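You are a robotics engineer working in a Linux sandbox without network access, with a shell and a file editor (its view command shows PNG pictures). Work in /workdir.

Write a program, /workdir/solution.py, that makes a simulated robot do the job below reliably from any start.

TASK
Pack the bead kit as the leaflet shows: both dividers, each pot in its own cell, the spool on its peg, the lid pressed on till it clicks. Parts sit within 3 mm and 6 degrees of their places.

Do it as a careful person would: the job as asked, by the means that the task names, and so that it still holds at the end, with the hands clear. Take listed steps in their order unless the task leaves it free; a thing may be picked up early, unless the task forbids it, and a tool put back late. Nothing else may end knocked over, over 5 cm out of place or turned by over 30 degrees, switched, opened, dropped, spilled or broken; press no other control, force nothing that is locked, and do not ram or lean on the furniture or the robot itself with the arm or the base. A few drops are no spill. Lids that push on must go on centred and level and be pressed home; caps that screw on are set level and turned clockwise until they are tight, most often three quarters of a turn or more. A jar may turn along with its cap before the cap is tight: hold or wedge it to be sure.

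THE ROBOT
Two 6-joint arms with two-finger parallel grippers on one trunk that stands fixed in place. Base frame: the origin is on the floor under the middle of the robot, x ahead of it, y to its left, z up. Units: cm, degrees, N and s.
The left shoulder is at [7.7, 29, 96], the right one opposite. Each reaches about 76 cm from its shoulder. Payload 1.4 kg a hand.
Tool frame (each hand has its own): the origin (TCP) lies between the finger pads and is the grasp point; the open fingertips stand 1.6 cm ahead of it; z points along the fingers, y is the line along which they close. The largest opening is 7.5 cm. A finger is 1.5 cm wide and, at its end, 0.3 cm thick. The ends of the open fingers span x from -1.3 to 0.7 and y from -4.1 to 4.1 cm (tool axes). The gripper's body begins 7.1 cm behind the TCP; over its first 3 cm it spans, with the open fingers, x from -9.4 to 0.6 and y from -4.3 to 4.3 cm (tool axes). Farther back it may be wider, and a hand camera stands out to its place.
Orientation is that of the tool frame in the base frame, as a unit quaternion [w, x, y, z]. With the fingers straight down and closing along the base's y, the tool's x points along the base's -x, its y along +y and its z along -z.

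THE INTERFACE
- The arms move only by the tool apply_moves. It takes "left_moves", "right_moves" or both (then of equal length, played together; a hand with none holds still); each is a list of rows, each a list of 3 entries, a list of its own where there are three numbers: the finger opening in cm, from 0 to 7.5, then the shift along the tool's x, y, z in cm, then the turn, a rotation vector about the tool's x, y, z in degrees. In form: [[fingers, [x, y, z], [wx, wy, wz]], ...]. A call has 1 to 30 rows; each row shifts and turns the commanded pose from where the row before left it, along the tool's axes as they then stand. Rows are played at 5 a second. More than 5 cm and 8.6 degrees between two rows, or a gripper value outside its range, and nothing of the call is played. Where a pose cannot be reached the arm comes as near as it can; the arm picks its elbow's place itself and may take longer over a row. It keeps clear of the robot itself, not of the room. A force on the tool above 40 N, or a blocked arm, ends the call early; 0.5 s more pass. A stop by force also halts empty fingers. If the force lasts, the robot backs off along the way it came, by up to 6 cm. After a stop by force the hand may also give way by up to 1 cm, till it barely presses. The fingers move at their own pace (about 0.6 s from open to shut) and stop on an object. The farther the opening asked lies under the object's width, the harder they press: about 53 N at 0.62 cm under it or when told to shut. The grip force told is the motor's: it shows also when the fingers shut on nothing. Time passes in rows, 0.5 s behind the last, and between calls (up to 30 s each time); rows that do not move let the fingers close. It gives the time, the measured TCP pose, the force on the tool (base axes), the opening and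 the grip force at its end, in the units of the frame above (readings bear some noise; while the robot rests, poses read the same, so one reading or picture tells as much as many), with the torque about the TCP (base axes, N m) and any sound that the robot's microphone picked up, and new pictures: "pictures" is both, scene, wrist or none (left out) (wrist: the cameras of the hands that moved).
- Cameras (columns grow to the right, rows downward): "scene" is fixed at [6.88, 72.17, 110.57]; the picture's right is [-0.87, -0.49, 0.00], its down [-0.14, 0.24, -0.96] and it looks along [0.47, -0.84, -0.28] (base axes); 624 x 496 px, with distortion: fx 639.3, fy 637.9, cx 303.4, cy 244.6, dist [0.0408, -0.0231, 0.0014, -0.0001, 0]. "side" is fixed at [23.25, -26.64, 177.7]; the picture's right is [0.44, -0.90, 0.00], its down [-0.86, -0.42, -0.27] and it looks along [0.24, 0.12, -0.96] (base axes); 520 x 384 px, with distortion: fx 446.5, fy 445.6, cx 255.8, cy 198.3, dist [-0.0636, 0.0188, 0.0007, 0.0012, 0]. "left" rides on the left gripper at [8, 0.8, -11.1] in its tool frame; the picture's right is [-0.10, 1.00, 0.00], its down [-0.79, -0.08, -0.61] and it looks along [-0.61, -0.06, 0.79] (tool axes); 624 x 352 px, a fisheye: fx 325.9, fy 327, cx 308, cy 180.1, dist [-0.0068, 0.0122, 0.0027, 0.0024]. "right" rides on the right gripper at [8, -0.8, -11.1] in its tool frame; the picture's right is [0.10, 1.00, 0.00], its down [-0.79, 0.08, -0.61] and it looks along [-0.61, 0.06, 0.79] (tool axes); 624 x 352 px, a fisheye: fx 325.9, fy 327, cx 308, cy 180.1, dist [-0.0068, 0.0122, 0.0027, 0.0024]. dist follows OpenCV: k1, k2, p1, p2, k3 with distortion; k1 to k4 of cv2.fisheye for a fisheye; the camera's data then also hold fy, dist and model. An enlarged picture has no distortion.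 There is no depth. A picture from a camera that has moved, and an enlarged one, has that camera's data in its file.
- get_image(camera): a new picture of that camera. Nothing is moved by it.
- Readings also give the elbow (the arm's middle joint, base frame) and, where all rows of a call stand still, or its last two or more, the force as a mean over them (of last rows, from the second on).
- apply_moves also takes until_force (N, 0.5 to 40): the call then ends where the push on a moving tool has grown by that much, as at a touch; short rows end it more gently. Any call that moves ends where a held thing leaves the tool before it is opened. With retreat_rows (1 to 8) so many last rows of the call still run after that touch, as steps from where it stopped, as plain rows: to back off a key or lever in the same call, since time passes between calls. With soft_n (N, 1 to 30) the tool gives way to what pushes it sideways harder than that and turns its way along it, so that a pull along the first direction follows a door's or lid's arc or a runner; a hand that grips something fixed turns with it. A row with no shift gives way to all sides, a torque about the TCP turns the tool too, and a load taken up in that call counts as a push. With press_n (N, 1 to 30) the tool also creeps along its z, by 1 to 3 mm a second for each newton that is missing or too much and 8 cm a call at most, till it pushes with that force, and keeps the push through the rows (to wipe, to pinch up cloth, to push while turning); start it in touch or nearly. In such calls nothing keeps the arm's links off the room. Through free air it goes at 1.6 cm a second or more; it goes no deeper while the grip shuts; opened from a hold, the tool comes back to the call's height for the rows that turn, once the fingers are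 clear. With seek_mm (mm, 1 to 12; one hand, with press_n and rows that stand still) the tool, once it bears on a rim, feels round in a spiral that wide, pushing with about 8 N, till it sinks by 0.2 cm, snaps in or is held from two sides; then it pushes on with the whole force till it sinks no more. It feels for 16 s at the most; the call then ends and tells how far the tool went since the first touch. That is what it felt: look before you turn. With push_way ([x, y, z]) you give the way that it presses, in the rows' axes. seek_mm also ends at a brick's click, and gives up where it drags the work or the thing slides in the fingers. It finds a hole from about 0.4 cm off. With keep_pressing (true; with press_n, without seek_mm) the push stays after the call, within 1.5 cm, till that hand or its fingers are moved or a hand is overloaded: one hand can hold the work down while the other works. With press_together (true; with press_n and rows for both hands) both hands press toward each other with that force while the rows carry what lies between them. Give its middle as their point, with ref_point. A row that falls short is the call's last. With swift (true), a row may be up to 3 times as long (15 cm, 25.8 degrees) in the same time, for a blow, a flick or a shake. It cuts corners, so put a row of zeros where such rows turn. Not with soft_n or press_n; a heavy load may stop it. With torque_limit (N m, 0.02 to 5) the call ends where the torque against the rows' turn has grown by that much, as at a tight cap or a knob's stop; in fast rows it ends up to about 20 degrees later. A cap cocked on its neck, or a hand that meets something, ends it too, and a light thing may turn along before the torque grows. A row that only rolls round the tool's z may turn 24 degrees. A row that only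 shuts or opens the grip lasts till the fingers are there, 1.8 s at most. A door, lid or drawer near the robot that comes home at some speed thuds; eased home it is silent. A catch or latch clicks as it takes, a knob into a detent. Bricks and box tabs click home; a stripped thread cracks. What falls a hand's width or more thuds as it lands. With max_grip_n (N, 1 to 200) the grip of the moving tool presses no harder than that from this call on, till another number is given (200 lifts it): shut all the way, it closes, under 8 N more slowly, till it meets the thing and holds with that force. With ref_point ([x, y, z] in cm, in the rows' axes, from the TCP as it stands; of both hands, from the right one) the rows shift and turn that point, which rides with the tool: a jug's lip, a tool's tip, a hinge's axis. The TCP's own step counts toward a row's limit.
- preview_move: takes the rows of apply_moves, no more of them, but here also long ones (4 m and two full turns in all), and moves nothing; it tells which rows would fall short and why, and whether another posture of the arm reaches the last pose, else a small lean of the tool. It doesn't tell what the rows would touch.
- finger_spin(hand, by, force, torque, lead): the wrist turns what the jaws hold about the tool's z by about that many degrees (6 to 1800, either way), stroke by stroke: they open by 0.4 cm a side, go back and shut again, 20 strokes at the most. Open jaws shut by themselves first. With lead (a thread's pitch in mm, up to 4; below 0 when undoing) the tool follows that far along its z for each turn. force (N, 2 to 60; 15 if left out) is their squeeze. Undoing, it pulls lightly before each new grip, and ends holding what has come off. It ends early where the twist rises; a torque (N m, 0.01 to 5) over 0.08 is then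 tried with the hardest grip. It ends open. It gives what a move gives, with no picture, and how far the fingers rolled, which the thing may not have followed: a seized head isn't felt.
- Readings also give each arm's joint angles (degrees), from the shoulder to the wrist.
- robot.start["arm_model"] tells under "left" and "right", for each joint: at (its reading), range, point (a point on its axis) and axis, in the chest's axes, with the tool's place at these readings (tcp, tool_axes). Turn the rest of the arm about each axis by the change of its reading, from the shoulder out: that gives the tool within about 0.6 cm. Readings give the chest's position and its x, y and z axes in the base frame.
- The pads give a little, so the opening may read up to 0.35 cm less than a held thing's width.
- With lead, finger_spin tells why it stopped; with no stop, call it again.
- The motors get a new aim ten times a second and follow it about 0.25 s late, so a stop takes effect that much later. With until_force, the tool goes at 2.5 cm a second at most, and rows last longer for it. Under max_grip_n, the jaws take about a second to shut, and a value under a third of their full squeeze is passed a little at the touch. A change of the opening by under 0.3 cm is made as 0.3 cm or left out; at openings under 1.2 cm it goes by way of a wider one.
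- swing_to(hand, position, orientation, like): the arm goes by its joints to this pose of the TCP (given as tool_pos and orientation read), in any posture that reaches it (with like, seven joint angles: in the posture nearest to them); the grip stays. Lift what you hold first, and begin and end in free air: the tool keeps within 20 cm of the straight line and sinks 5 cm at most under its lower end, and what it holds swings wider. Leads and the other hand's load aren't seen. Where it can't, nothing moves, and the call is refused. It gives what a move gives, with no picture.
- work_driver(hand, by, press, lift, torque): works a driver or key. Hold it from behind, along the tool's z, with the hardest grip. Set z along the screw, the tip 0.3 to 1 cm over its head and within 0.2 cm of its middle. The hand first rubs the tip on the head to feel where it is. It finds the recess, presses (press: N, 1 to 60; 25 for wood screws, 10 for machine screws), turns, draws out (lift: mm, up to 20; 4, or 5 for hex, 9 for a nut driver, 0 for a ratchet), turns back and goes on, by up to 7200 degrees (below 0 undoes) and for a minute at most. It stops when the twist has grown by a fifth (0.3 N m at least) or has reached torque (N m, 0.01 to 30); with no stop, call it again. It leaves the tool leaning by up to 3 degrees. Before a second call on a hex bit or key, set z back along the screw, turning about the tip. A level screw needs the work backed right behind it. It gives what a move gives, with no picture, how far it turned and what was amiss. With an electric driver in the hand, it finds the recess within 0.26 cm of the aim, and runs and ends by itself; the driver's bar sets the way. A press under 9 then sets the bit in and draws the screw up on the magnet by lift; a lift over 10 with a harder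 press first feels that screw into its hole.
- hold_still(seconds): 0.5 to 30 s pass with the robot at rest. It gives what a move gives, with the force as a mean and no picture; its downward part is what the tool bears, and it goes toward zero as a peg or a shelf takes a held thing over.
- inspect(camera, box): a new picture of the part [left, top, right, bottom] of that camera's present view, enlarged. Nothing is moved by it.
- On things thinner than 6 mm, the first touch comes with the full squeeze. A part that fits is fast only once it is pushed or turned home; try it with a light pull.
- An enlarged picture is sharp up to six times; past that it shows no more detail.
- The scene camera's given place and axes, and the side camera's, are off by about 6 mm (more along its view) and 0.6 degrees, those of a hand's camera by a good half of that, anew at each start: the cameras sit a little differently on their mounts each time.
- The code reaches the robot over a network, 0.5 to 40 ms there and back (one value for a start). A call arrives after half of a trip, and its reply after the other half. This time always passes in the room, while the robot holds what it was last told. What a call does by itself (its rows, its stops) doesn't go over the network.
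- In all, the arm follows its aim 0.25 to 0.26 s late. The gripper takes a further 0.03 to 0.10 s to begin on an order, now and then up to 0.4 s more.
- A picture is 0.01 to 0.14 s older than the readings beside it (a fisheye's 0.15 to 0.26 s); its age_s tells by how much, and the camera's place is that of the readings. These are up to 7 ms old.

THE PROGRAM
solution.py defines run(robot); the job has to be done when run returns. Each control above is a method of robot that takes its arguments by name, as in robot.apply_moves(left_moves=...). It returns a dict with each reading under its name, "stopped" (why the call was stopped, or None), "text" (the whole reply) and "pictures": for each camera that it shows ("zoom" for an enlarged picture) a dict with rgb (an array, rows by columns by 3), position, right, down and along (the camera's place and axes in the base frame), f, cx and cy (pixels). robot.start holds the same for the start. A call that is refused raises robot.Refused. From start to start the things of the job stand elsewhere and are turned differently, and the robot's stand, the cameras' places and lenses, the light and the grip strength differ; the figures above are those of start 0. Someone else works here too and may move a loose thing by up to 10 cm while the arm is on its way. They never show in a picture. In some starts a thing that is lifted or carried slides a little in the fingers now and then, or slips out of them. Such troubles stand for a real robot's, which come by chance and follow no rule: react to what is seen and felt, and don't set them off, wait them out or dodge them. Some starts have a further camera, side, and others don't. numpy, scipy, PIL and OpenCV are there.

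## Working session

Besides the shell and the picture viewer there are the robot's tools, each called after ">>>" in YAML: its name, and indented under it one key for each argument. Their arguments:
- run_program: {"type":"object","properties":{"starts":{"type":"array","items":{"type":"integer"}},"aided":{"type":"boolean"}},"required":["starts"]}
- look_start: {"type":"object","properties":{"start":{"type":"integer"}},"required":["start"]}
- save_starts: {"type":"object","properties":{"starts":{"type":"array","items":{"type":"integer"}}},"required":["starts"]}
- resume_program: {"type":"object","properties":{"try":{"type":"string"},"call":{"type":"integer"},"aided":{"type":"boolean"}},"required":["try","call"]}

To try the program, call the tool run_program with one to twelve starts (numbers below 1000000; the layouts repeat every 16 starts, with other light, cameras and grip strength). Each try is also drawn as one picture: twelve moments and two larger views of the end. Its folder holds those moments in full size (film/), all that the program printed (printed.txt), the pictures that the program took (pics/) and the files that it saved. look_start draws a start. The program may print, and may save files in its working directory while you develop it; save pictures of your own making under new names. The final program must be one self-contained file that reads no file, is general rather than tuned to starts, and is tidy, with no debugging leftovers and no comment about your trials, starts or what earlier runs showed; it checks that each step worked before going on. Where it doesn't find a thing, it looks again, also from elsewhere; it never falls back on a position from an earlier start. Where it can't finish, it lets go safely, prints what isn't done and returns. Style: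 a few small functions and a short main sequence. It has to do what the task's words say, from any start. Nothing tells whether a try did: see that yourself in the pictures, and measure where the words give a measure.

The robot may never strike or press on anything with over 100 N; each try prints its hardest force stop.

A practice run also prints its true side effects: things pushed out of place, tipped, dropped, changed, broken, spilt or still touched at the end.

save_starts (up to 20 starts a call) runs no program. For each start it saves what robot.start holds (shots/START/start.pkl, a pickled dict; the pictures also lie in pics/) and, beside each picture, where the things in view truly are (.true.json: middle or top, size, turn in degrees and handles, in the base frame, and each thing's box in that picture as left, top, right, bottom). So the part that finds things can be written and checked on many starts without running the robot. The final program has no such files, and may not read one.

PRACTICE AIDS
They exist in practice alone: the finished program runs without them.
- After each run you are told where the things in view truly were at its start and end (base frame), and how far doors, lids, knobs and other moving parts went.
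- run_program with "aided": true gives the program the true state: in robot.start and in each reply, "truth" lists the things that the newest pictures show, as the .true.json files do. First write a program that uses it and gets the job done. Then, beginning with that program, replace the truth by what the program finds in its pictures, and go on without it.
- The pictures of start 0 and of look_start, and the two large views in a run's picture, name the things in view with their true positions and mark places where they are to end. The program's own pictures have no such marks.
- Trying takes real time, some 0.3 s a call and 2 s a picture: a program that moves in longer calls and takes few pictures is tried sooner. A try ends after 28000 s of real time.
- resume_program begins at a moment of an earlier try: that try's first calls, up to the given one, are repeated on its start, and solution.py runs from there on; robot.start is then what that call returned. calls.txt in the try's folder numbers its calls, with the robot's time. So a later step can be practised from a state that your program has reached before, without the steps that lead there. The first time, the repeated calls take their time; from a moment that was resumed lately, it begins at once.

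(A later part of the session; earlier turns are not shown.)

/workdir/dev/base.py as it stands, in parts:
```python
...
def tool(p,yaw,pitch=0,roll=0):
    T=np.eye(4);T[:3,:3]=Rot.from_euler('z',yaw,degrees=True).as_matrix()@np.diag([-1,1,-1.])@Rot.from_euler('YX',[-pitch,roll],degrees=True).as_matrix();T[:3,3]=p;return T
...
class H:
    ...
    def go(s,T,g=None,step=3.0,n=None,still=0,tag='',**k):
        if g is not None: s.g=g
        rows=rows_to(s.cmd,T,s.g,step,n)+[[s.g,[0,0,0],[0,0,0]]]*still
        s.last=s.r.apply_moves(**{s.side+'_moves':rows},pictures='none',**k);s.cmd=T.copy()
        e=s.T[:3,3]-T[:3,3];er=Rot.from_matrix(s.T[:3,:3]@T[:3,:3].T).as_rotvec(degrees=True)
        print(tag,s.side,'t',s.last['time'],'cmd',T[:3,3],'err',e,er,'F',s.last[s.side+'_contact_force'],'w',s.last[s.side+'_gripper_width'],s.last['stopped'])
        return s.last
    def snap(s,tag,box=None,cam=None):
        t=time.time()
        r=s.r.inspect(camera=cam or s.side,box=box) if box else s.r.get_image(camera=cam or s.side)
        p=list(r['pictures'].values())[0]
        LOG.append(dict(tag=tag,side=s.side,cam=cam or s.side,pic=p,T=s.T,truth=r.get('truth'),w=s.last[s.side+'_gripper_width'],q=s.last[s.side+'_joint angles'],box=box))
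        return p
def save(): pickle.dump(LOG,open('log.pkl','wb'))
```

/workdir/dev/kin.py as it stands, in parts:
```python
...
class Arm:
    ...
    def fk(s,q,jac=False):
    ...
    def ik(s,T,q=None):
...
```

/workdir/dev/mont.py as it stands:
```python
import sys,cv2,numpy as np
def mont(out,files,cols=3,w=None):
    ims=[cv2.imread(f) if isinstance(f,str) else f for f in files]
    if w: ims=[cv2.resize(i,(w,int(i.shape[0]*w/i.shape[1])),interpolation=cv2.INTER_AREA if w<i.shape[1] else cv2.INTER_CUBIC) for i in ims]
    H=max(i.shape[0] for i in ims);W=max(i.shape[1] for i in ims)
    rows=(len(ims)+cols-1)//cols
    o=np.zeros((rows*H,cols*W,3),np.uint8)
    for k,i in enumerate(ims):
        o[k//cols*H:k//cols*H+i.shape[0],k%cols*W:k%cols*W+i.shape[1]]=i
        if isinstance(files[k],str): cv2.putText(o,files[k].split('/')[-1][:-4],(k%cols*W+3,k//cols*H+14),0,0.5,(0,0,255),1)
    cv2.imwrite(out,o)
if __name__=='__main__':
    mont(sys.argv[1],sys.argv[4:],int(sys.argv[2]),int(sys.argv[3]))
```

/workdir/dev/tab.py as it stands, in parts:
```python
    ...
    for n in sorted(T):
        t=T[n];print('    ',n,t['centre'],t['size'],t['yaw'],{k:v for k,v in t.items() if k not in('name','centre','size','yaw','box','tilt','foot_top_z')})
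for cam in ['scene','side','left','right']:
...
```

```bash
cd /workdir; cat > dev/fr.py <<'E'
import sys,pickle,glob;sys.path.insert(0,'dev')
from kin import *
np.set_printoptions(precision=2,suppress=True,linewidth=200,floatmode='fixed',sign=' ')
for f in sorted(glob.glob('runs/00[567]*/d.pkl'))[:int(sys.argv[1])]:
    D,m=pickle.load(open(f,'rb'));print(f)
    A={s:Arm(s,{'arm_model':m,'chest position':[0,0,96]}) for s in('left','right')}
    pq=None
    for d in D[:50]:
        a=A[d['side']];qc,_=a.ik(d['cmd'],d['q']);qm,_=a.ik(d['T'],d['q'])
        F=a.fk(d['q'])
        print(d['tag'][:4],'dq',d['q']-pq if pq is not None else '','e',qc-d['q'],'fkerr',F[:3,3]-d['T'][:3,3]);pq=d['q']
E
python3 dev/fr.py 1
```

```text
runs/005_start0/d.pkl
star dq  e [ 0.05  0.02  0.00  0.02  0.02  0.07] fkerr [ 0.02  0.02  0.01]
go dq [ -5.50  16.60  -6.30 -16.20  12.80  33.00] e [-0.30  0.61 -0.55 -0.52  0.32  0.34] fkerr [ 0.00  0.01 -0.03]
step dq [ 0.10  0.10  0.00 -0.10  0.00  0.00] e [-0.15  0.74 -0.76 -0.20  0.57  0.59] fkerr [-0.05 -0.02 -0.02]
step dq [ 0.10  0.60 -0.70  0.10  0.30  0.10] e [ 0.00  0.39 -0.32 -0.04  0.52  0.74] fkerr [ 0.00 -0.03  0.01]
step dq [ 0.20 -0.10  0.00 -0.10  0.30  0.40] e [ 0.05  0.74 -0.57  0.30  0.47  0.59] fkerr [ 0.02 -0.05  0.04]
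step dq [ 0.00  0.10  0.00  0.00  0.10  0.20] e [ 0.30  0.89 -0.81  0.55  0.62  0.64] fkerr [ 0.02 -0.04 -0.02]
step dq [ 0.10  0.80 -0.90  0.80  0.20  0.60] e [ 0.45  0.35 -0.17  0.01  0.67  0.29] fkerr [ 0.03 -0.00  0.01]
step dq [ 0.20  0.00  0.00  0.00  0.30  0.10] e [ 0.50  0.59 -0.42  0.25  0.62  0.44] fkerr [ 0.02 -0.02  0.03]
step dq [ 0.60  0.30 -0.20  0.30  0.60  0.40] e [ 0.15  0.55 -0.47  0.21  0.27  0.29] fkerr [ 0.01  0.00 -0.02]
step dq [ 0.10  0.10  0.00  0.00 -0.10  0.20] e [ 0.30  0.69 -0.72  0.45  0.62  0.34] fkerr [ 0.01 -0.01 -0.03]
step dq [ 0.20  0.00  0.00  0.00  0.00  0.10] e [ 0.35  0.94 -0.96  0.70  0.87  0.48] fkerr [-0.02 -0.03  0.02]
step dq [ 0.40  0.40 -0.40  0.30  0.60  0.20] e [ 0.20  0.79 -0.82  0.65  0.52  0.54] fkerr [ 0.01 -0.06  0.05]
step dq [-0.10  0.00  0.00  0.10  0.00  0.00] e [ 0.05  0.55 -0.58  0.31  0.27  0.29] fkerr [ 0.01  0.02  0.01]
step dq [-0.10  0.00  0.00  0.00  0.00  0.00] e [-0.10  0.30 -0.33  0.06  0.02  0.04] fkerr [-0.04 -0.03 -0.00]
step dq [-0.20  0.00  0.00  0.00  0.00  0.00] e [-0.15  0.05 -0.08 -0.18 -0.23 -0.21] fkerr [ 0.02  0.01 -0.00]
step dq [ 0.00 -0.10  0.10 -0.40 -0.10 -0.10] e [-0.40 -0.10  0.07 -0.04 -0.38 -0.36] fkerr [-0.05 -0.03  0.02]
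step dq [-0.40  0.10  0.00  0.00 -0.40 -0.20] e [-0.25 -0.45  0.32 -0.28 -0.23 -0.41] fkerr [-0.04 -0.00 -0.03]
step dq [ 0.00  0.00  0.00  0.00  0.00 -0.10] e [-0.49 -0.70  0.57 -0.54 -0.48 -0.56] fkerr [-0.05 -0.01 -0.03]
step dq [-0.40 -0.20  0.70 -0.70 -0.20 -0.20] e [-0.35 -0.76  0.13 -0.09 -0.53 -0.61] fkerr [ 0.00  0.04 -0.03]
step dq [-0.10 -0.10  0.00  0.00  0.00 -0.10] e [-0.49 -0.91  0.38 -0.35 -0.77 -0.76] fkerr [ 0.03  0.02  0.04]
step dq [-0.30 -0.10  0.20 -0.30 -0.70 -0.70] e [-0.45 -1.06  0.43 -0.29 -0.33 -0.31] fkerr [-0.02 -0.05  0.01]
step dq [-0.40 -0.20  0.10  0.00 -0.40 -0.20] e [-0.30 -1.11  0.58 -0.54 -0.18 -0.36] fkerr [-0.04 -0.06 -0.01]
step dq [-0.10  0.00  0.00  0.00  0.10 -0.10] e [-0.44 -1.36  0.83 -0.79 -0.52 -0.51] fkerr [-0.02 -0.01 -0.00]
step dq [-0.50 -0.50  0.40 -0.40 -0.60 -0.30] e [-0.19 -1.10  0.68 -0.64 -0.17 -0.46] fkerr [ 0.03 -0.03  0.04]
step dq [ 0.00  0.00  0.00  0.00  0.00 -0.10] e [-0.44 -1.36  0.93 -0.89 -0.42 -0.61] fkerr [ 0.01 -0.05  0.04]
step dq [-0.40 -0.80  1.00 -1.00 -0.40 -0.40] e [-0.30 -0.81  0.18 -0.14 -0.28 -0.46] fkerr [ 0.01  0.02  0.03]
step dq [ 2.40  1.50 -2.70  2.80  2.40  2.40] e [ 0.30  0.69 -0.12  0.06  0.32  0.14] fkerr [ 0.03  0.01  0.02]
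step dq [ 0.10  0.00  0.00  0.00  0.00  0.00] e [ 0.30  0.79 -0.22  0.16  0.42  0.24] fkerr [ 0.02 -0.01  0.04]
step dq [ 0.00  0.00  0.00  0.00  0.00  0.00] e [ 0.40  0.89 -0.31  0.25  0.52  0.34] fkerr [ 0.03 -0.03  0.04]
step dq [ 0.20  0.10  0.00  0.00  0.00  0.10] e [ 0.30  0.89 -0.42  0.35  0.62  0.33] fkerr [-0.02 -0.05  0.06]
step dq [ 0.00  0.30 -0.10  0.30  0.20  0.00] e [ 0.40  0.69 -0.42  0.15  0.52  0.44] fkerr [ 0.03 -0.05  0.05]
step dq [-2.40 -1.00  2.00 -2.50 -2.30 -2.20] e [-0.19 -1.31  0.59 -0.34 -0.18 -0.36] fkerr [ 0.04  0.01 -0.01]
step dq [ 0.00  0.00  0.00  0.00  0.00  0.00] e [-0.29 -1.41  0.69 -0.44 -0.27 -0.46] fkerr [ 0.03 -0.01 -0.01]
step dq [ 0.00  0.00  0.00  0.00  0.00  0.00] e [-0.39 -1.51  0.80 -0.55 -0.37 -0.56] fkerr [ 0.03 -0.02 -0.01]
step dq [-0.10 -0.30  0.10  0.00  0.00 -0.10] e [-0.39 -1.31  0.79 -0.64 -0.47 -0.56] fkerr [-0.01 -0.02 -0.02]
step dq [-0.20 -0.50  0.50 -0.50 -0.30 -0.50] e [-0.30 -0.91  0.38 -0.24 -0.28 -0.16] fkerr [ 0.00  0.02 -0.01]
stil dq [-0.10  0.00  0.10 -0.10  0.00 -0.10] e [-0.20 -0.91  0.28 -0.14 -0.28 -0.06] fkerr [ 0.03  0.03 -0.04]
rand dq [ 1.50 -0.70 -4.20 -2.30  2.70  4.00] e [ 0.40 -1.04 -0.20 -0.70  0.53  0.24] fkerr [-0.00 -0.01 -0.03]
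rand dq [ 0.00  2.00  3.40  6.40  0.40 -6.60] e [ 0.15  0.62  0.42  0.25  0.14 -0.44] fkerr [-0.03 -0.01 -0.01]
rand dq [ 1.90 -3.90  1.20 -5.30  0.20  3.50] e [ 0.26 -1.03  0.71 -0.53  0.32  0.37] fkerr [ 0.03  0.00  0.04]
rand dq [-3.90  1.30 -4.10 -0.80 -0.80  0.80] e [-0.30  0.77 -0.78 -0.15 -0.41  0.41] fkerr [ 0.02 -0.03 -0.02]
rand dq [ 1.70 -0.10  6.80  6.40 -0.30  0.10] e [ 0.53  0.56  0.16  0.31  0.00  0.34] fkerr [-0.02  0.01 -0.03]
rand dq [ 0.90  0.20 -6.30 -1.40 -1.00 -1.90] e [ 0.21  0.41 -0.44 -0.37 -0.28 -0.48] fkerr [ 0.00 -0.05  0.05]
rand dq [-1.00  3.80  5.30 -2.70  0.10 -0.20] e [-0.41  0.60  0.66 -0.57 -0.02 -0.18] fkerr [-0.02 -0.04 -0.01]
rand dq [ 0.20 -2.90 -3.30  3.50 -2.20  1.90] e [ 0.26 -0.90 -0.40  0.18 -0.57  0.33] fkerr [ 0.03  0.01  0.05]
swin dq [-0.30  1.00 -1.70  2.90  2.80 19.60] e [-0.19  0.94 -0.40  0.33  0.16  0.34] fkerr [ 0.01  0.03  0.01]
stil dq [ 0.00  0.10  0.00  0.00  0.00  0.00] e [-0.19  0.84 -0.40  0.34  0.16  0.34] fkerr [-0.00  0.03 -0.05]
go dq [ -0.10  -0.20   2.10  -5.70  -0.80 -19.90] e [-0.10 -0.48  0.04 -0.12 -0.38 -0.36] fkerr [ 0.03  0.03  0.02]
go dq [-25.10 -30.60  23.20  13.10 -13.60 -64.40] e [-0.39 -0.61  0.40  0.31 -0.39 -0.59] fkerr [-0.01 -0.00 -0.01]
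star dq [-38.40   1.10  -1.80   0.50   0.20 -38.30] e [ 0.02 -0.01  0.01 -0.03  0.01 -0.05] fkerr [-0.01  0.00 -0.00]
```

```bash
cd /workdir; sed -i "s/^        print(tag,s.side/        OUT.append(' '.join(map(str,(tag,s.side/; s/s.last\['stopped'\])$/s.last['stopped']))))/; s/^LOG=\[\]/LOG=[];OUT=[]/; s/^def save(): .*/def save(): pickle.dump(LOG,open('log.pkl','wb'));open('out.txt','w').write('\\\\n'.join(OUT))/" dev/base.py; tail -12 dev/base.py | cut -c1-200; cat dev/base.py > solution.py; cat >> solution.py <<'E'
def run(robot):
    L=H(robot,'left');R=H(robot,'right')
    L.go(tool([30,35,96],0))
    R.go(tool([40,-8,90],15))
    R.go(tool([42,-6,83],15))
    R.snap('case',[190,0,490,200])
    for b in ([195,50,265,120],[250,110,320,180],[330,60,400,130],[375,80,445,150]): R.snap('case',b)
    R.go(tool([42,-6,83],105))
    R.snap('case',[200,0,440,240])
    for b in ([225,40,295,110],[280,130,350,200],[355,55,425,125]): R.snap('case',b)
    R.go(tool([42,-8,82],105,35));R.snap('case',[180,0,460,200]);R.snap('case',[270,20,370,130])
    R.go(tool([52,-20,86],0,25));R.snap('spool');R.snap('spool',[230,0,400,170])
    R.go(tool([49,-19,86],0,5));R.snap('spool');R.snap('spool',[230,30,400,200])
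    R.go(tool([30,-35,96],0))
    L.go(tool([42,18.5,86],-90,10));L.snap('rack');L.snap('rack',[200,0,420,220])
    L.go(tool([44,18.5,84],0,20));L.snap('rack');L.snap('rack',[200,0,420,200])
    L.go(tool([58,28,88],0,25));L.snap('lid');L.snap('lid',[180,0,440,230])
    L.go(tool([56,28,88],60,25));L.snap('lid');L.snap('lid',[150,0,470,260])
    L.go(tool([30,35,96],0))
    L.snap('lid',[60,340,170,440],'scene');L.snap('lid',[100,400,170,460],'scene');L.snap('lid',[90,50,180,135],'side')
    L.snap('rack',[195,355,300,435],'scene');L.snap('pot',[250,285,315,350],'scene');L.snap('spool',[315,250,375,310],'scene')
    save()
E
```

```text
        rows=rows_to(s.cmd,T,s.g,step,n)+[[s.g,[0,0,0],[0,0,0]]]*still
        s.last=s.r.apply_moves(**{s.side+'_moves':rows},pictures='none',**k);s.cmd=T.copy()
        e=s.T[:3,3]-T[:3,3];er=Rot.from_matrix(s.T[:3,:3]@T[:3,:3].T).as_rotvec(degrees=True)
        OUT.append(' '.join(map(str,(tag,s.side,'t',s.last['time'],'cmd',T[:3,3],'err',e,er,'F',s.last[s.side+'_contact_force'],'w',s.last[s.side+'_gripper_width'],s.last['stopped']))))
        return s.last
    def snap(s,tag,box=None,cam=None):
        t=time.time()
        r=s.r.inspect(camera=cam or s.side,box=box) if box else s.r.get_image(camera=cam or s.side)
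        p=list(r['pictures'].values())[0]
        LOG.append(dict(tag=tag,side=s.side,cam=cam or s.side,pic=p,T=s.T,truth=r.get('truth'),w=s.last[s.side+'_gripper_width'],q=s.last[s.side+'_joint angles'],box=box))
        return p
def save(): pickle.dump(LOG,open('log.pkl','wb'));open('out.txt','w').write('\n'.join(OUT))
```

>>> run_program:
  starts: [0]
  aided: true

```text
start 0: the program ran to its end; ended at 31 s after 42 calls; force stops 0; side effects: none; picture: runs/006_start0/film.png
truly, at the start (base frame, cm): purple bead case middle [41.4, -5.7, 75.5], turned -75.0 degrees; long divider middle [41.7, 18.5, 75.8], turned -90.0 degrees; short divider middle [46.7, 18.5, 75.8], turned -90.0 degrees; pink bead pot middle [60.4, -25.6, 76.1], turned -76.0 degrees; yellow bead pot middle [68.0, -34.4, 76.1], turned 159.0 degrees; blue bead pot middle [52.1, -0.5, 76.1], turned 0.0 degrees; orange bead pot middle [47.6, -31.4, 76.1], turned -56.0 degrees; elastic cord spool middle [52.2, -20.7, 76.0], turned -84.0 degrees; clear case lid middle [61.3, 28.1, 76.7], turned 179.0 degrees
truly, at the end (base frame, cm): purple bead case middle [41.4, -5.7, 75.5], turned -75.0 degrees; long divider middle [41.7, 18.5, 75.8], turned -90.0 degrees; short divider middle [46.7, 18.5, 75.8], turned -90.0 degrees; pink bead pot middle [60.4, -25.6, 76.1], turned -76.0 degrees; yellow bead pot middle [68.0, -34.4, 76.1], turned 159.0 degrees; blue bead pot middle [52.1, -0.5, 76.1], turned 0.0 degrees; orange bead pot middle [47.6, -31.4, 76.1], turned -56.0 degrees; elastic cord spool middle [52.2, -20.7, 76.0], turned -84.0 degrees; clear case lid middle [61.3, 28.1, 76.7], turned 179.0 degrees; gift box middle [45.2, 50.5, 76.0], turned -90.0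 degrees
```

```bash
cd /workdir; Z=($(ls runs/006_start0/pics/*zoom.png)); echo ${Z[@]##*/}; python3 dev/mont.py dev/a.png 4 480 ${Z[@]:0:12};  python3 dev/mont.py dev/b.png 4 480 ${Z[@]:12}
```

```text
005_zoom.png 006_zoom.png 007_zoom.png 008_zoom.png 009_zoom.png 011_zoom.png 012_zoom.png 013_zoom.png 014_zoom.png 017_zoom.png 018_zoom.png 021_zoom.png 024_zoom.png 029_zoom.png 033_zoom.png 036_zoom.png 039_zoom.png 042_zoom.png 043_zoom.png 044_zoom.png 045_zoom.png 046_zoom.png 047_zoom.png
```

View /workdir/dev/a.png

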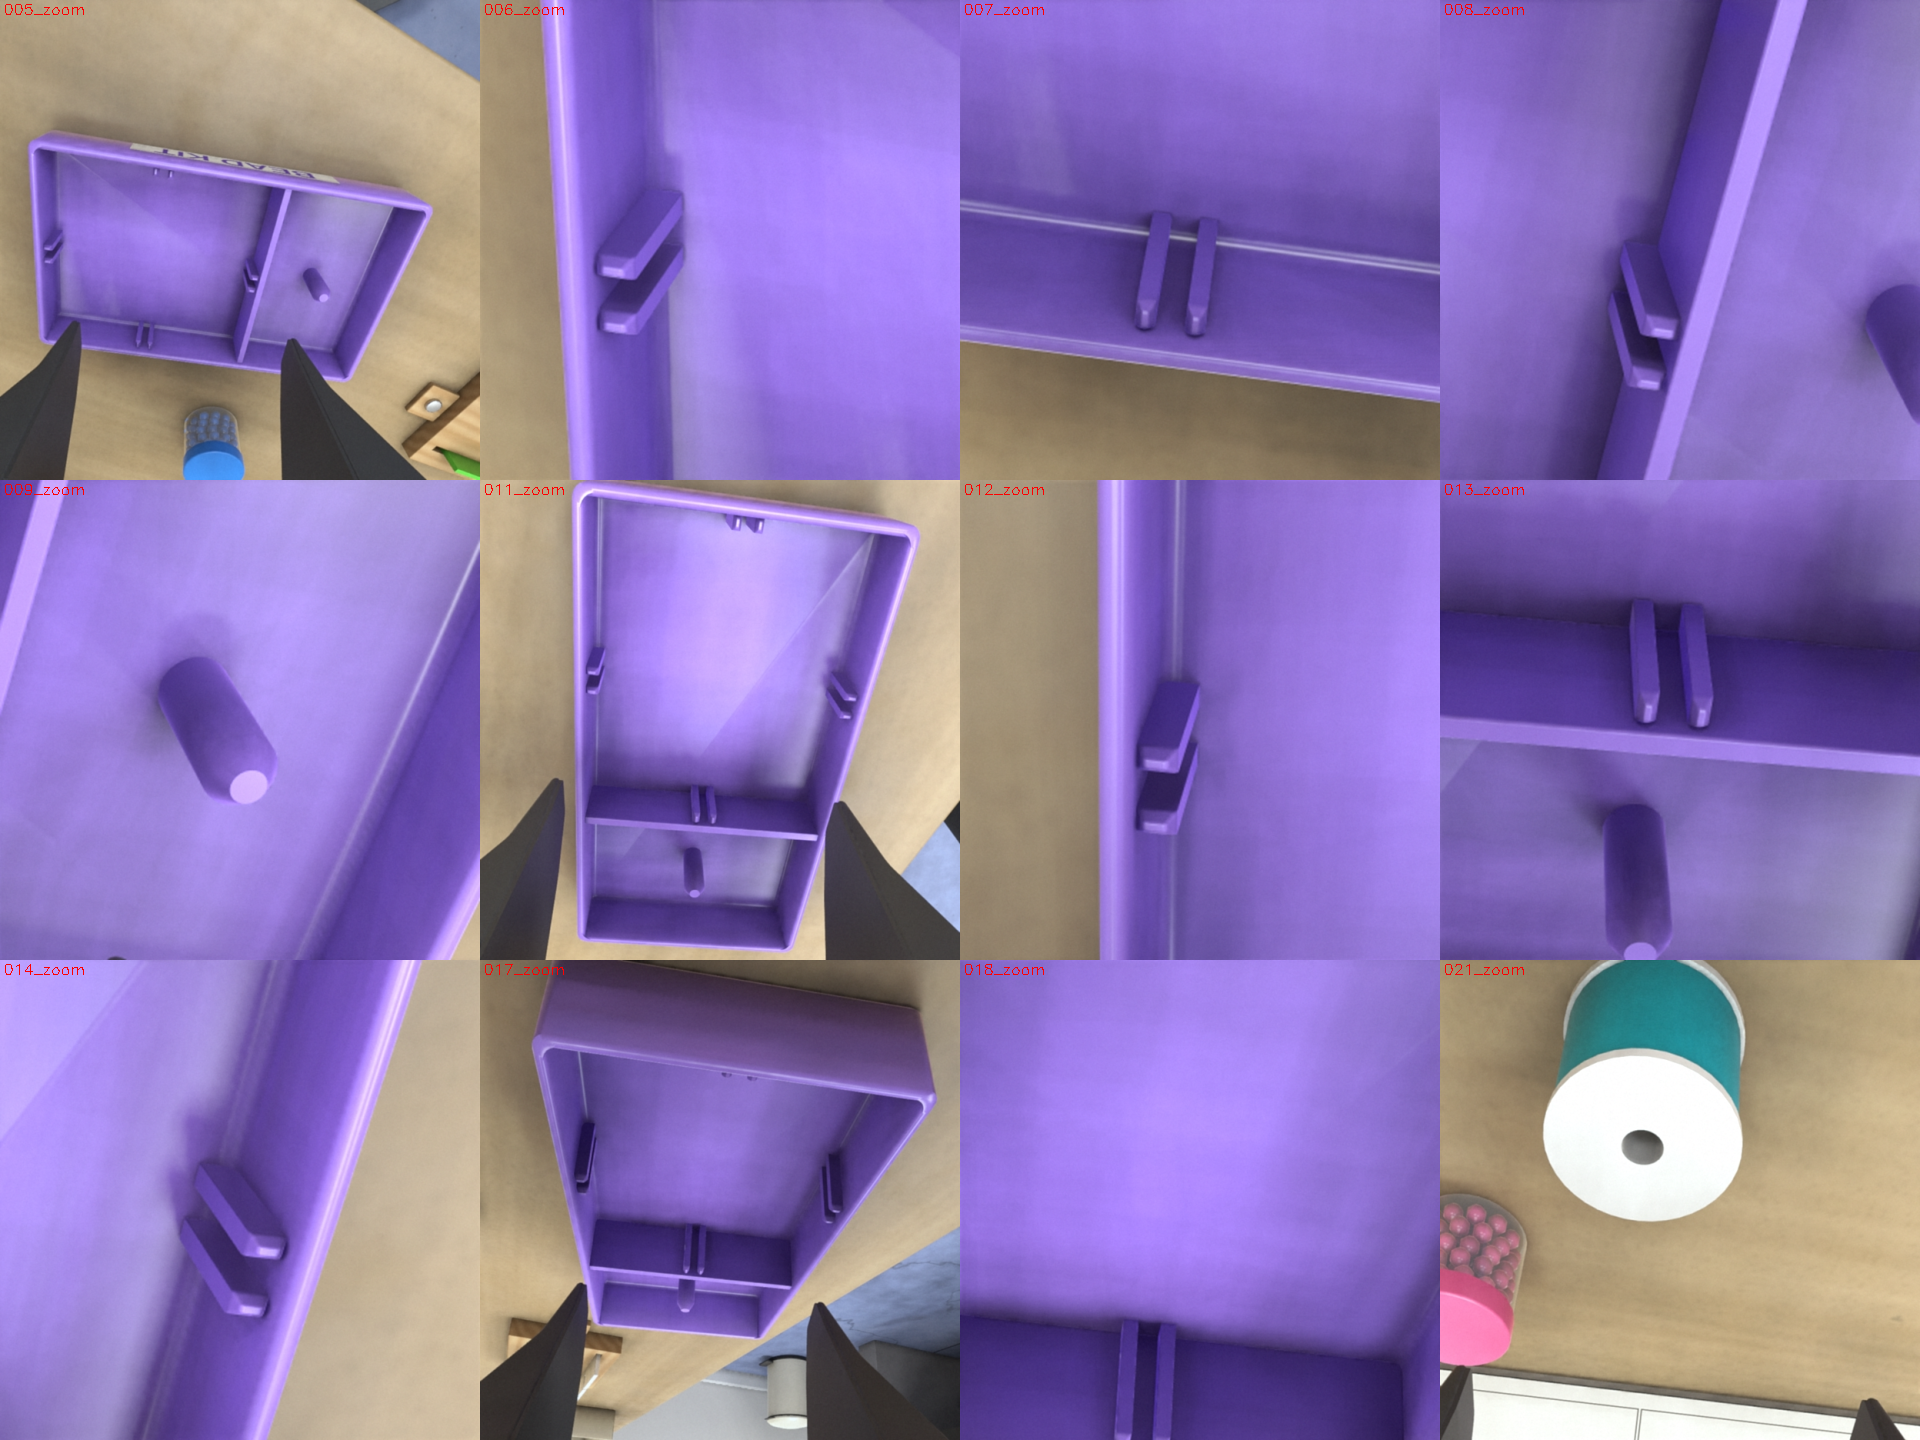

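View /workdir/dev/b.png

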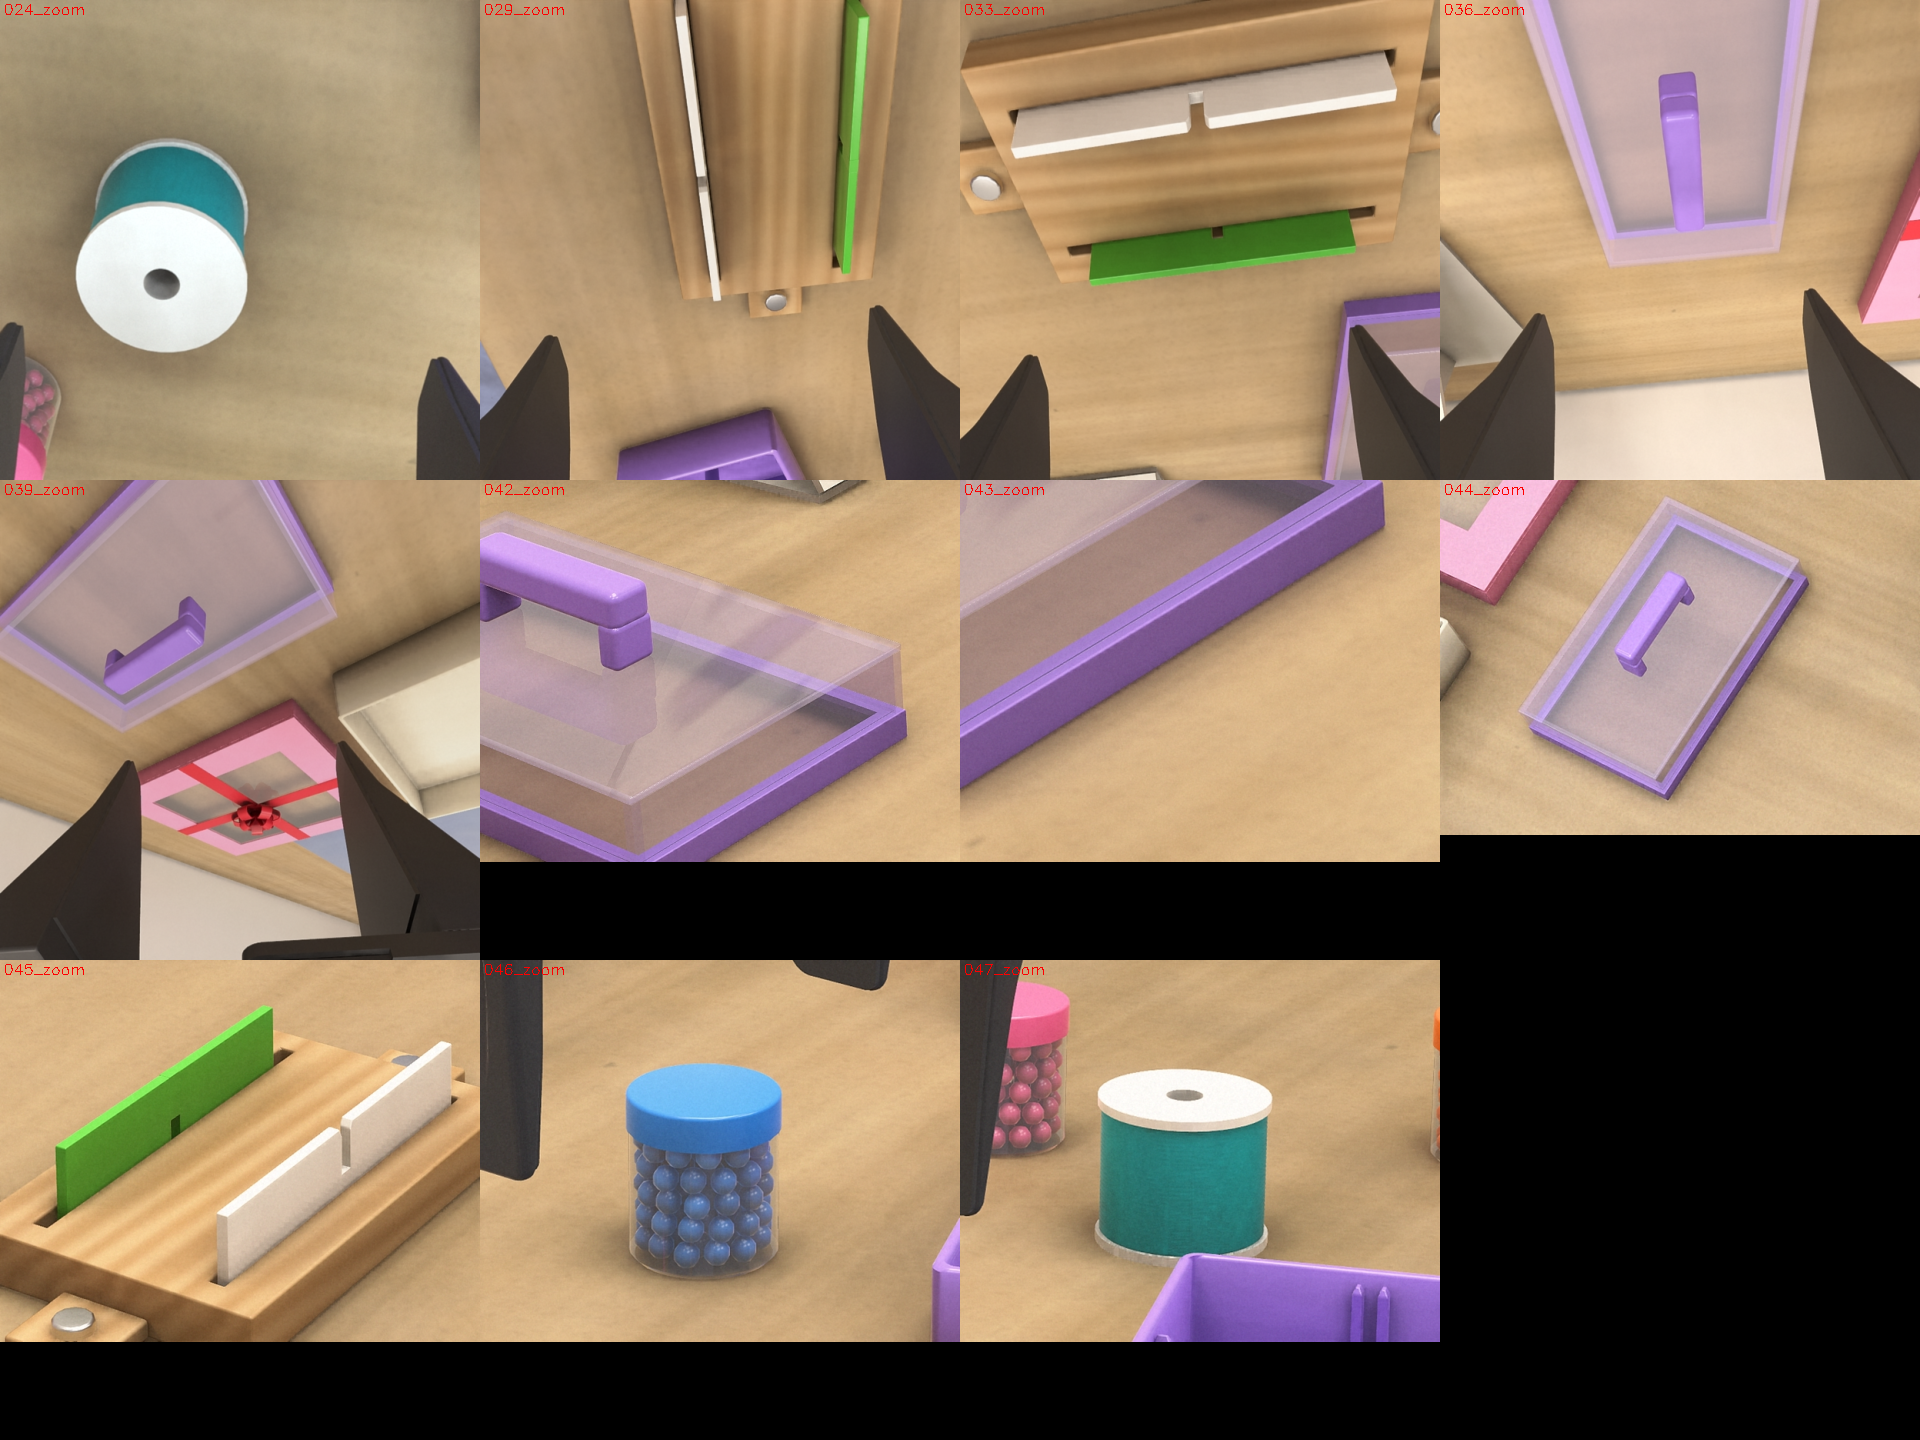

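```bash
cd /workdir; cat > dev/vis.py <<'E'
import numpy as np,cv2,pickle
from scipy.spatial.transform import Rotation as Rot
from scipy.optimize import least_squares
from scipy.ndimage import map_coordinates
np.set_printoptions(precision=2,suppress=True,linewidth=200)
def pose(p=(0,0,0),rv=(0,0,0)):
    T=np.eye(4);T[:3,:3]=Rot.from_rotvec(rv,degrees=True).as_matrix();T[:3,3]=p;return T
def six(T): return np.r_[T[:3,3],Rot.from_matrix(T[:3,:3]).as_rotvec(degrees=True)]
inv=np.linalg.inv
def ap(T,X): return X@T[:3,:3].T+T[:3,3]
def campose(p):
    T=np.eye(4);T[:3,:3]=Rot.from_matrix(np.array([p['right'],p['down'],p['along']]).T).as_matrix();T[:3,3]=p['position'];return T
def proj(p,X):
    x=X[...,:2]/X[...,2:]
    r=np.linalg.norm(x,axis=-1,keepdims=True)+1e-9
    if p.get('model')=='fisheye':
        t=np.arctan2(r*np.abs(X[...,2:]),X[...,2:]);k=p['dist'];x=x*np.sign(X[...,2:])/r*t*(1+k[0]*t**2+k[1]*t**4+k[2]*t**6+k[3]*t**8)
    elif 'dist' in p:
        k=p['dist'];x=x*(1+k[0]*r**2+k[1]*r**4)
    return x*[p['f'],p.get('fy',p['f'])]+[p['cx'],p['cy']]
def slab(l,w,z0,z1,r=0.0,n=4):
    a=np.radians(np.concatenate([np.linspace(0,90,n)+90*k for k in range(4)]))
    s=np.repeat([[1,1],[-1,1],[-1,-1],[1,-1]],n,0)
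    xy=s*[l/2-r,w/2-r]+r*np.c_[np.cos(a),np.sin(a)]
    return np.vstack([np.c_[xy,np.full(len(xy),z)] for z in (z0,z1)])
def outline(p,T,pts,step=4):
    u=proj(p,ap(T,pts));h=cv2.convexHull(u.astype(np.float32),returnPoints=False)[:,0]
    X=[];N=[]
    for a,b in zip(h,np.roll(h,-1)):
        d=u[b]-u[a];L=np.linalg.norm(d)
        if L<0.5: continue
        n=int(min(200,np.ceil(L/step)));t=(np.arange(n)+.5)[:,None]/n
        X.append(pts[a]+t*(pts[b]-pts[a]));N.append(np.tile([d[1]/L,-d[0]/L],(n,1)))
    return np.vstack(X),np.vstack(N)
def sample(im,U):
    U=U.astype(np.float32)
    return cv2.remap(im,U[...,0],U[...,1],cv2.INTER_LINEAR,borderMode=cv2.BORDER_CONSTANT,borderValue=[np.nan]*3)
def purple(c):
    s=c.sum(-1)+30;return (c[...,2]-c[...,1])/s>0.05
def dark(c): return c.max(-1)<75
def edges(im,u,N,rng,inside):
    t=np.arange(-rng-4,rng+4.1,.5);C=sample(im,u[:,None]+N[:,None]*t[:,None])
    ok=np.isfinite(C).all(-1);C=np.nan_to_num(C)
    I=inside(C)&ok;O=~I&~dark(C)&ok
    k=6;sc=np.zeros(I.shape)
    sc[:,k:-k]=I[:,:-2*k]&I[:,2:-2*k+2]&O[:,2*k:]&O[:,2*k-2:-2]
    ch=(C[...,2]-C[...,1])/(C.sum(-1)+30)
    g=np.zeros(I.shape);g[:,1:-1]=np.linalg.norm(C[:,2:]-C[:,:-2],axis=-1)
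    i=(g*sc).argmax(1);r=np.arange(len(u));good=(g*sc)[r,i]>0
    i=np.clip(i,2,len(t)-3);W=np.stack([g[r,i+j] for j in (-2,-1,0,1,2)],1);W=W-W.min(1,keepdims=True)+1e-6
    return t[i]+.5*(W@np.arange(-2,3))/W.sum(1),good
def fit(p,T,pts,inside,ranges=(60,30,12,5,3),sig=(3,3,3,8,8,8)):
    im=p['rgb'].astype(np.float32);T0=T.copy();x=np.zeros(6)
    for rng in ranges:
        X,N=outline(p,T,pts);u=proj(p,ap(T,X));d,g=edges(im,u,N,rng,inside)
        X,N,tg=X[g],N[g],(u+N*d[:,None])[g]
        f=lambda x:np.r_[((proj(p,ap(T0@pose(x[:3],x[3:]),X))-tg)*N).sum(1)/(rng/6),x/sig]
        x=least_squares(f,x,loss='cauchy').x;T=T0@pose(x[:3],x[3:])
    return T,X,N,tg
CASE=np.vstack([slab(16.6,9.4,0.1,2.9,.3),slab(16.4,9.2,0,3,.2)])
def truthT(t): return pose([*t['centre'][:2],t['foot_top_z'][0]],[0,0,t['yaw']])
def draw(p,T,pts,tg=None):
    im=p['rgb'][:,:,::-1].copy();X,N=outline(p,T,pts)
    for a in proj(p,ap(T,X)): cv2.circle(im,tuple(np.round(a).astype(int).tolist()),1,(0,0,255),-1)
    if tg is not None:
        for a in tg: cv2.circle(im,tuple(np.round(a).astype(int).tolist()),1,(0,255,0),-1)
    return im
E
cat > dev/t1.py <<'E'
import sys;sys.path.insert(0,'dev')
from vis import *;from mont import mont
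L=pickle.load(open('runs/004_start0/log.pkl','rb'))+pickle.load(open('runs/006_start0/log.pkl','rb'))
Tc=pose([41.4,-5.7,74],[0,0,-75]);ims=[];F=[]
for l in L:
    if l['tag'] in('c','case','g') and (l['box'] is None or l['box'][2]-l['box'][0]>200):
        p=l['pic'];C=campose(p)
        T,X,N,tg=fit(p,inv(C)@Tc,CASE,purple)
        res=((proj(p,ap(T,X))-tg)*N).sum(1)
        Ct=Tc@inv(T);tool=Ct@inv(C)@l['T']
        print(l['tag'],l['box'],len(X),'res',np.median(np.abs(res)).round(2),'dpos',tool[:3,3]-l['T'][:3,3],'drot',Rot.from_matrix(tool[:3,:3]@l['T'][:3,:3].T).as_rotvec(degrees=True))
        if l['box']: ims.append(draw(p,T,CASE,tg));F.append((p,T,X,N,tg))
pickle.dump(F,open('dev/F.pkl','wb'))
mont('dev/a.png',ims[4:12],4,400)
E
python3 dev/t1.py
```

```text
c None 154 res 0.21 dpos [-0.24 -0.92  0.33] drot [-0.97 -0.34  2.66]
c [120, 0, 500, 300] 210 res 0.22 dpos [-0.16 -0.78  0.31] drot [-1.1  -0.1   2.72]
c None 188 res 0.23 dpos [-0.15 -0.81  0.66] drot [-1.27  0.63  2.82]
c [100, 0, 520, 300] 234 res 0.22 dpos [-0.13 -0.83  0.46] drot [-1.2   0.58  2.77]
c None 157 res 0.25 dpos [ 1.01 -0.87  0.41] drot [-0.58  1.02  1.91]
c [100, 0, 520, 300] 246 res 0.21 dpos [ 0.88 -0.57  0.23] drot [-1.72  0.26  2.06]
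c None 151 res 0.24 dpos [-1.13  0.05 -0.24] drot [-0.07 -4.74  3.59]
c [100, 0, 520, 300] 251 res 0.18 dpos [-0.57  0.22  0.14] drot [-0.88  1.05  3.78]
c None 158 res 0.3 dpos [-0.12 -1.05 -0.21] drot [-2.81  0.09  1.47]
c [100, 0, 520, 300] 264 res 0.21 dpos [-0.14 -1.05 -0.23] drot [-2.88 -0.19  1.48]
c None 126 res 0.16 dpos [ 0.63 -0.03 -0.14] drot [-1.74 -1.27  1.46]
c [100, 0, 520, 300] 242 res 0.2 dpos [ 0.4  -0.73 -0.05] drot [-0.55 -4.09  1.98]
g None 148 res 0.19 dpos [-0.02 -0.71  0.3 ] drot [-0.94  0.61  2.88]
g [150, 60, 470, 300] 227 res 0.18 dpos [-0.01 -0.75  0.26] drot [-0.88  0.66  2.91]
g None 150 res 0.19 dpos [ 0.08 -0.84  0.24] drot [-0.45  0.85  3.15]
g [150, 60, 470, 300] 228 res 0.16 dpos [-0.1  -0.71  0.25] drot [-1.08  0.34  2.8 ]
g None 149 res 0.18 dpos [ 0.18 -0.83  0.23] drot [-0.5   1.18  3.14]
g [150, 60, 470, 300] 226 res 0.17 dpos [-0.11 -0.72  0.25] drot [-1.08  0.3   2.76]
g None 149 res 0.18 dpos [ 0.12 -0.81  0.24] drot [-0.56  1.21  3.15]
g [150, 60, 470, 300] 226 res 0.17 dpos [-0.17 -0.69  0.26] drot [-1.19  0.31  2.8 ]
g None 148 res 0.17 dpos [-0.04 -0.75  0.27] drot [-0.87  0.78  2.96]
g [150, 60, 470, 300] 226 res 0.17 dpos [-0.18 -0.72  0.27] drot [-1.18  0.35  2.76]
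case [190, 0, 490, 200] 312 res 0.19 dpos [-0.22 -0.89  0.49] drot [-1.26  0.42  2.71]
case [200, 0, 440, 240] 452 res 0.17 dpos [ 0.99 -0.73  0.18] drot [-1.42  0.24  1.7 ]
case [180, 0, 460, 200] 316 res 0.19 dpos [ 0.73 -0.51 -0.22] drot [-1.78 -1.63  2.56]
```

View /workdir/dev/a.png

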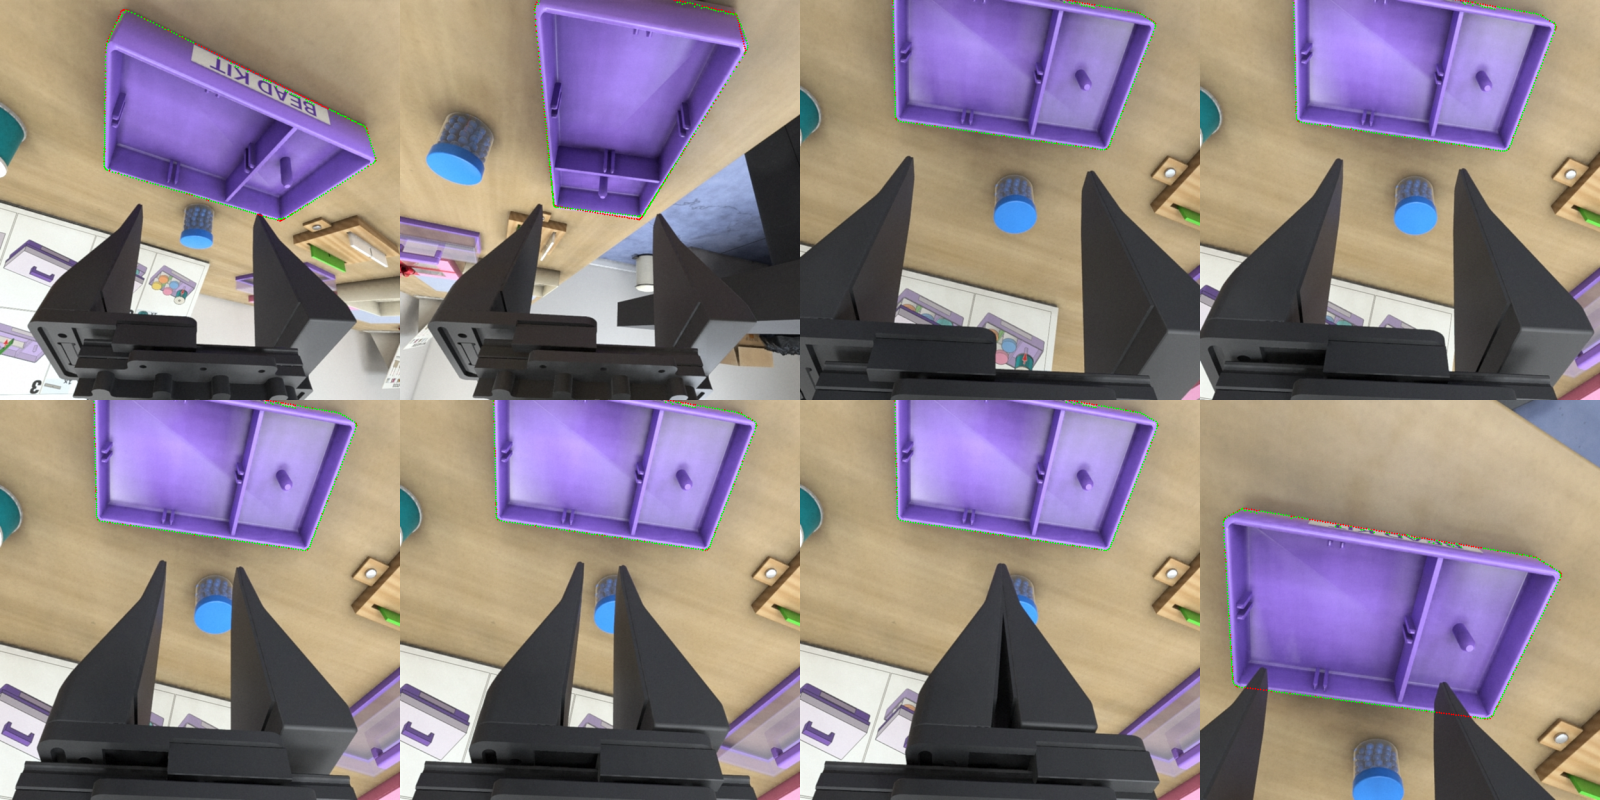

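```bash
cd /workdir; cat >> dev/vis.py <<'E'
def rect(p,T,o,ex,ey,w,h,res,grid=0.5):
    xs=np.arange(-w/2,w/2,res);ys=np.arange(h/2,-h/2,-res);A,B=np.meshgrid(xs,ys)
    X=np.array(o)+A[...,None]*np.array(ex)+B[...,None]*np.array(ey)
    U=proj(p,ap(T,X)).astype(np.float32)
    im=cv2.remap(p['rgb'][:,:,::-1],U[...,0],U[...,1],cv2.INTER_CUBIC)
    ox=np.dot(o,ex);oy=np.dot(o,ey)
    for v in np.arange(np.ceil((ox-w/2)/0.1),(ox+w/2)/0.1)*0.1:
        c=int(round((v-ox+w/2)/res));big=abs(v/grid-round(v/grid))<.01
        cv2.line(im,(c,0),(c,14 if big else 6),(0,255,255),1)
        if big: cv2.putText(im,'%.1f'%v,(c-14,26),0,.4,(0,255,255));im[::6,min(c,im.shape[1]-1)]=(0,255,255)
    for v in np.arange(np.ceil((oy-h/2)/0.1),(oy+h/2)/0.1)*0.1:
        c=int(round((oy+h/2-v)/res));big=abs(v/grid-round(v/grid))<.01
        cv2.line(im,(0,c),(14 if big else 6,c),(0,255,255),1)
        if big: cv2.putText(im,'%.1f'%v,(16,c+4),0,.4,(0,255,255));im[min(c,im.shape[0]-1),::6]=(0,255,255)
    return im
E
cat > dev/t2.py <<'E'
import sys;sys.path.insert(0,'dev')
from vis import *;from mont import mont
L=[l for l in pickle.load(open('runs/006_start0/log.pkl','rb')) if l['tag']=='case']
F=pickle.load(open('dev/F.pkl','rb'))
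Ta,Tb=F[-3][1],F[-2][1]
X,Y,Z=np.eye(3)
P=[l['pic'] for l in L]
ims=[rect(P[1],Ta,[7.7,0,3],X,Y,2,2,.005),rect(P[3],Ta,[-2.1,0,3],X,Y,2,2,.005),rect(P[7],Tb,[-2.1,0,3],X,Y,2,2,.005),rect(P[6],Tb,[3,4.2,3],X,Y,2,2,.005),
 rect(P[2],Ta,[3,4.1,1.6],X,Z,3.4,3.4,.0085),rect(P[7],Tb,[-1.7,0,1.6],Y,Z,3.4,3.4,.0085),rect(P[4],Ta,[-5.2,0,2.6],X,Y,2,2,.005),rect(P[7],Tb,[-5.2,0,2.6],X,Y,2,2,.005)]
mont('dev/a.png',ims,4)
E
python3 dev/t2.py
```

```text
(no output)
```

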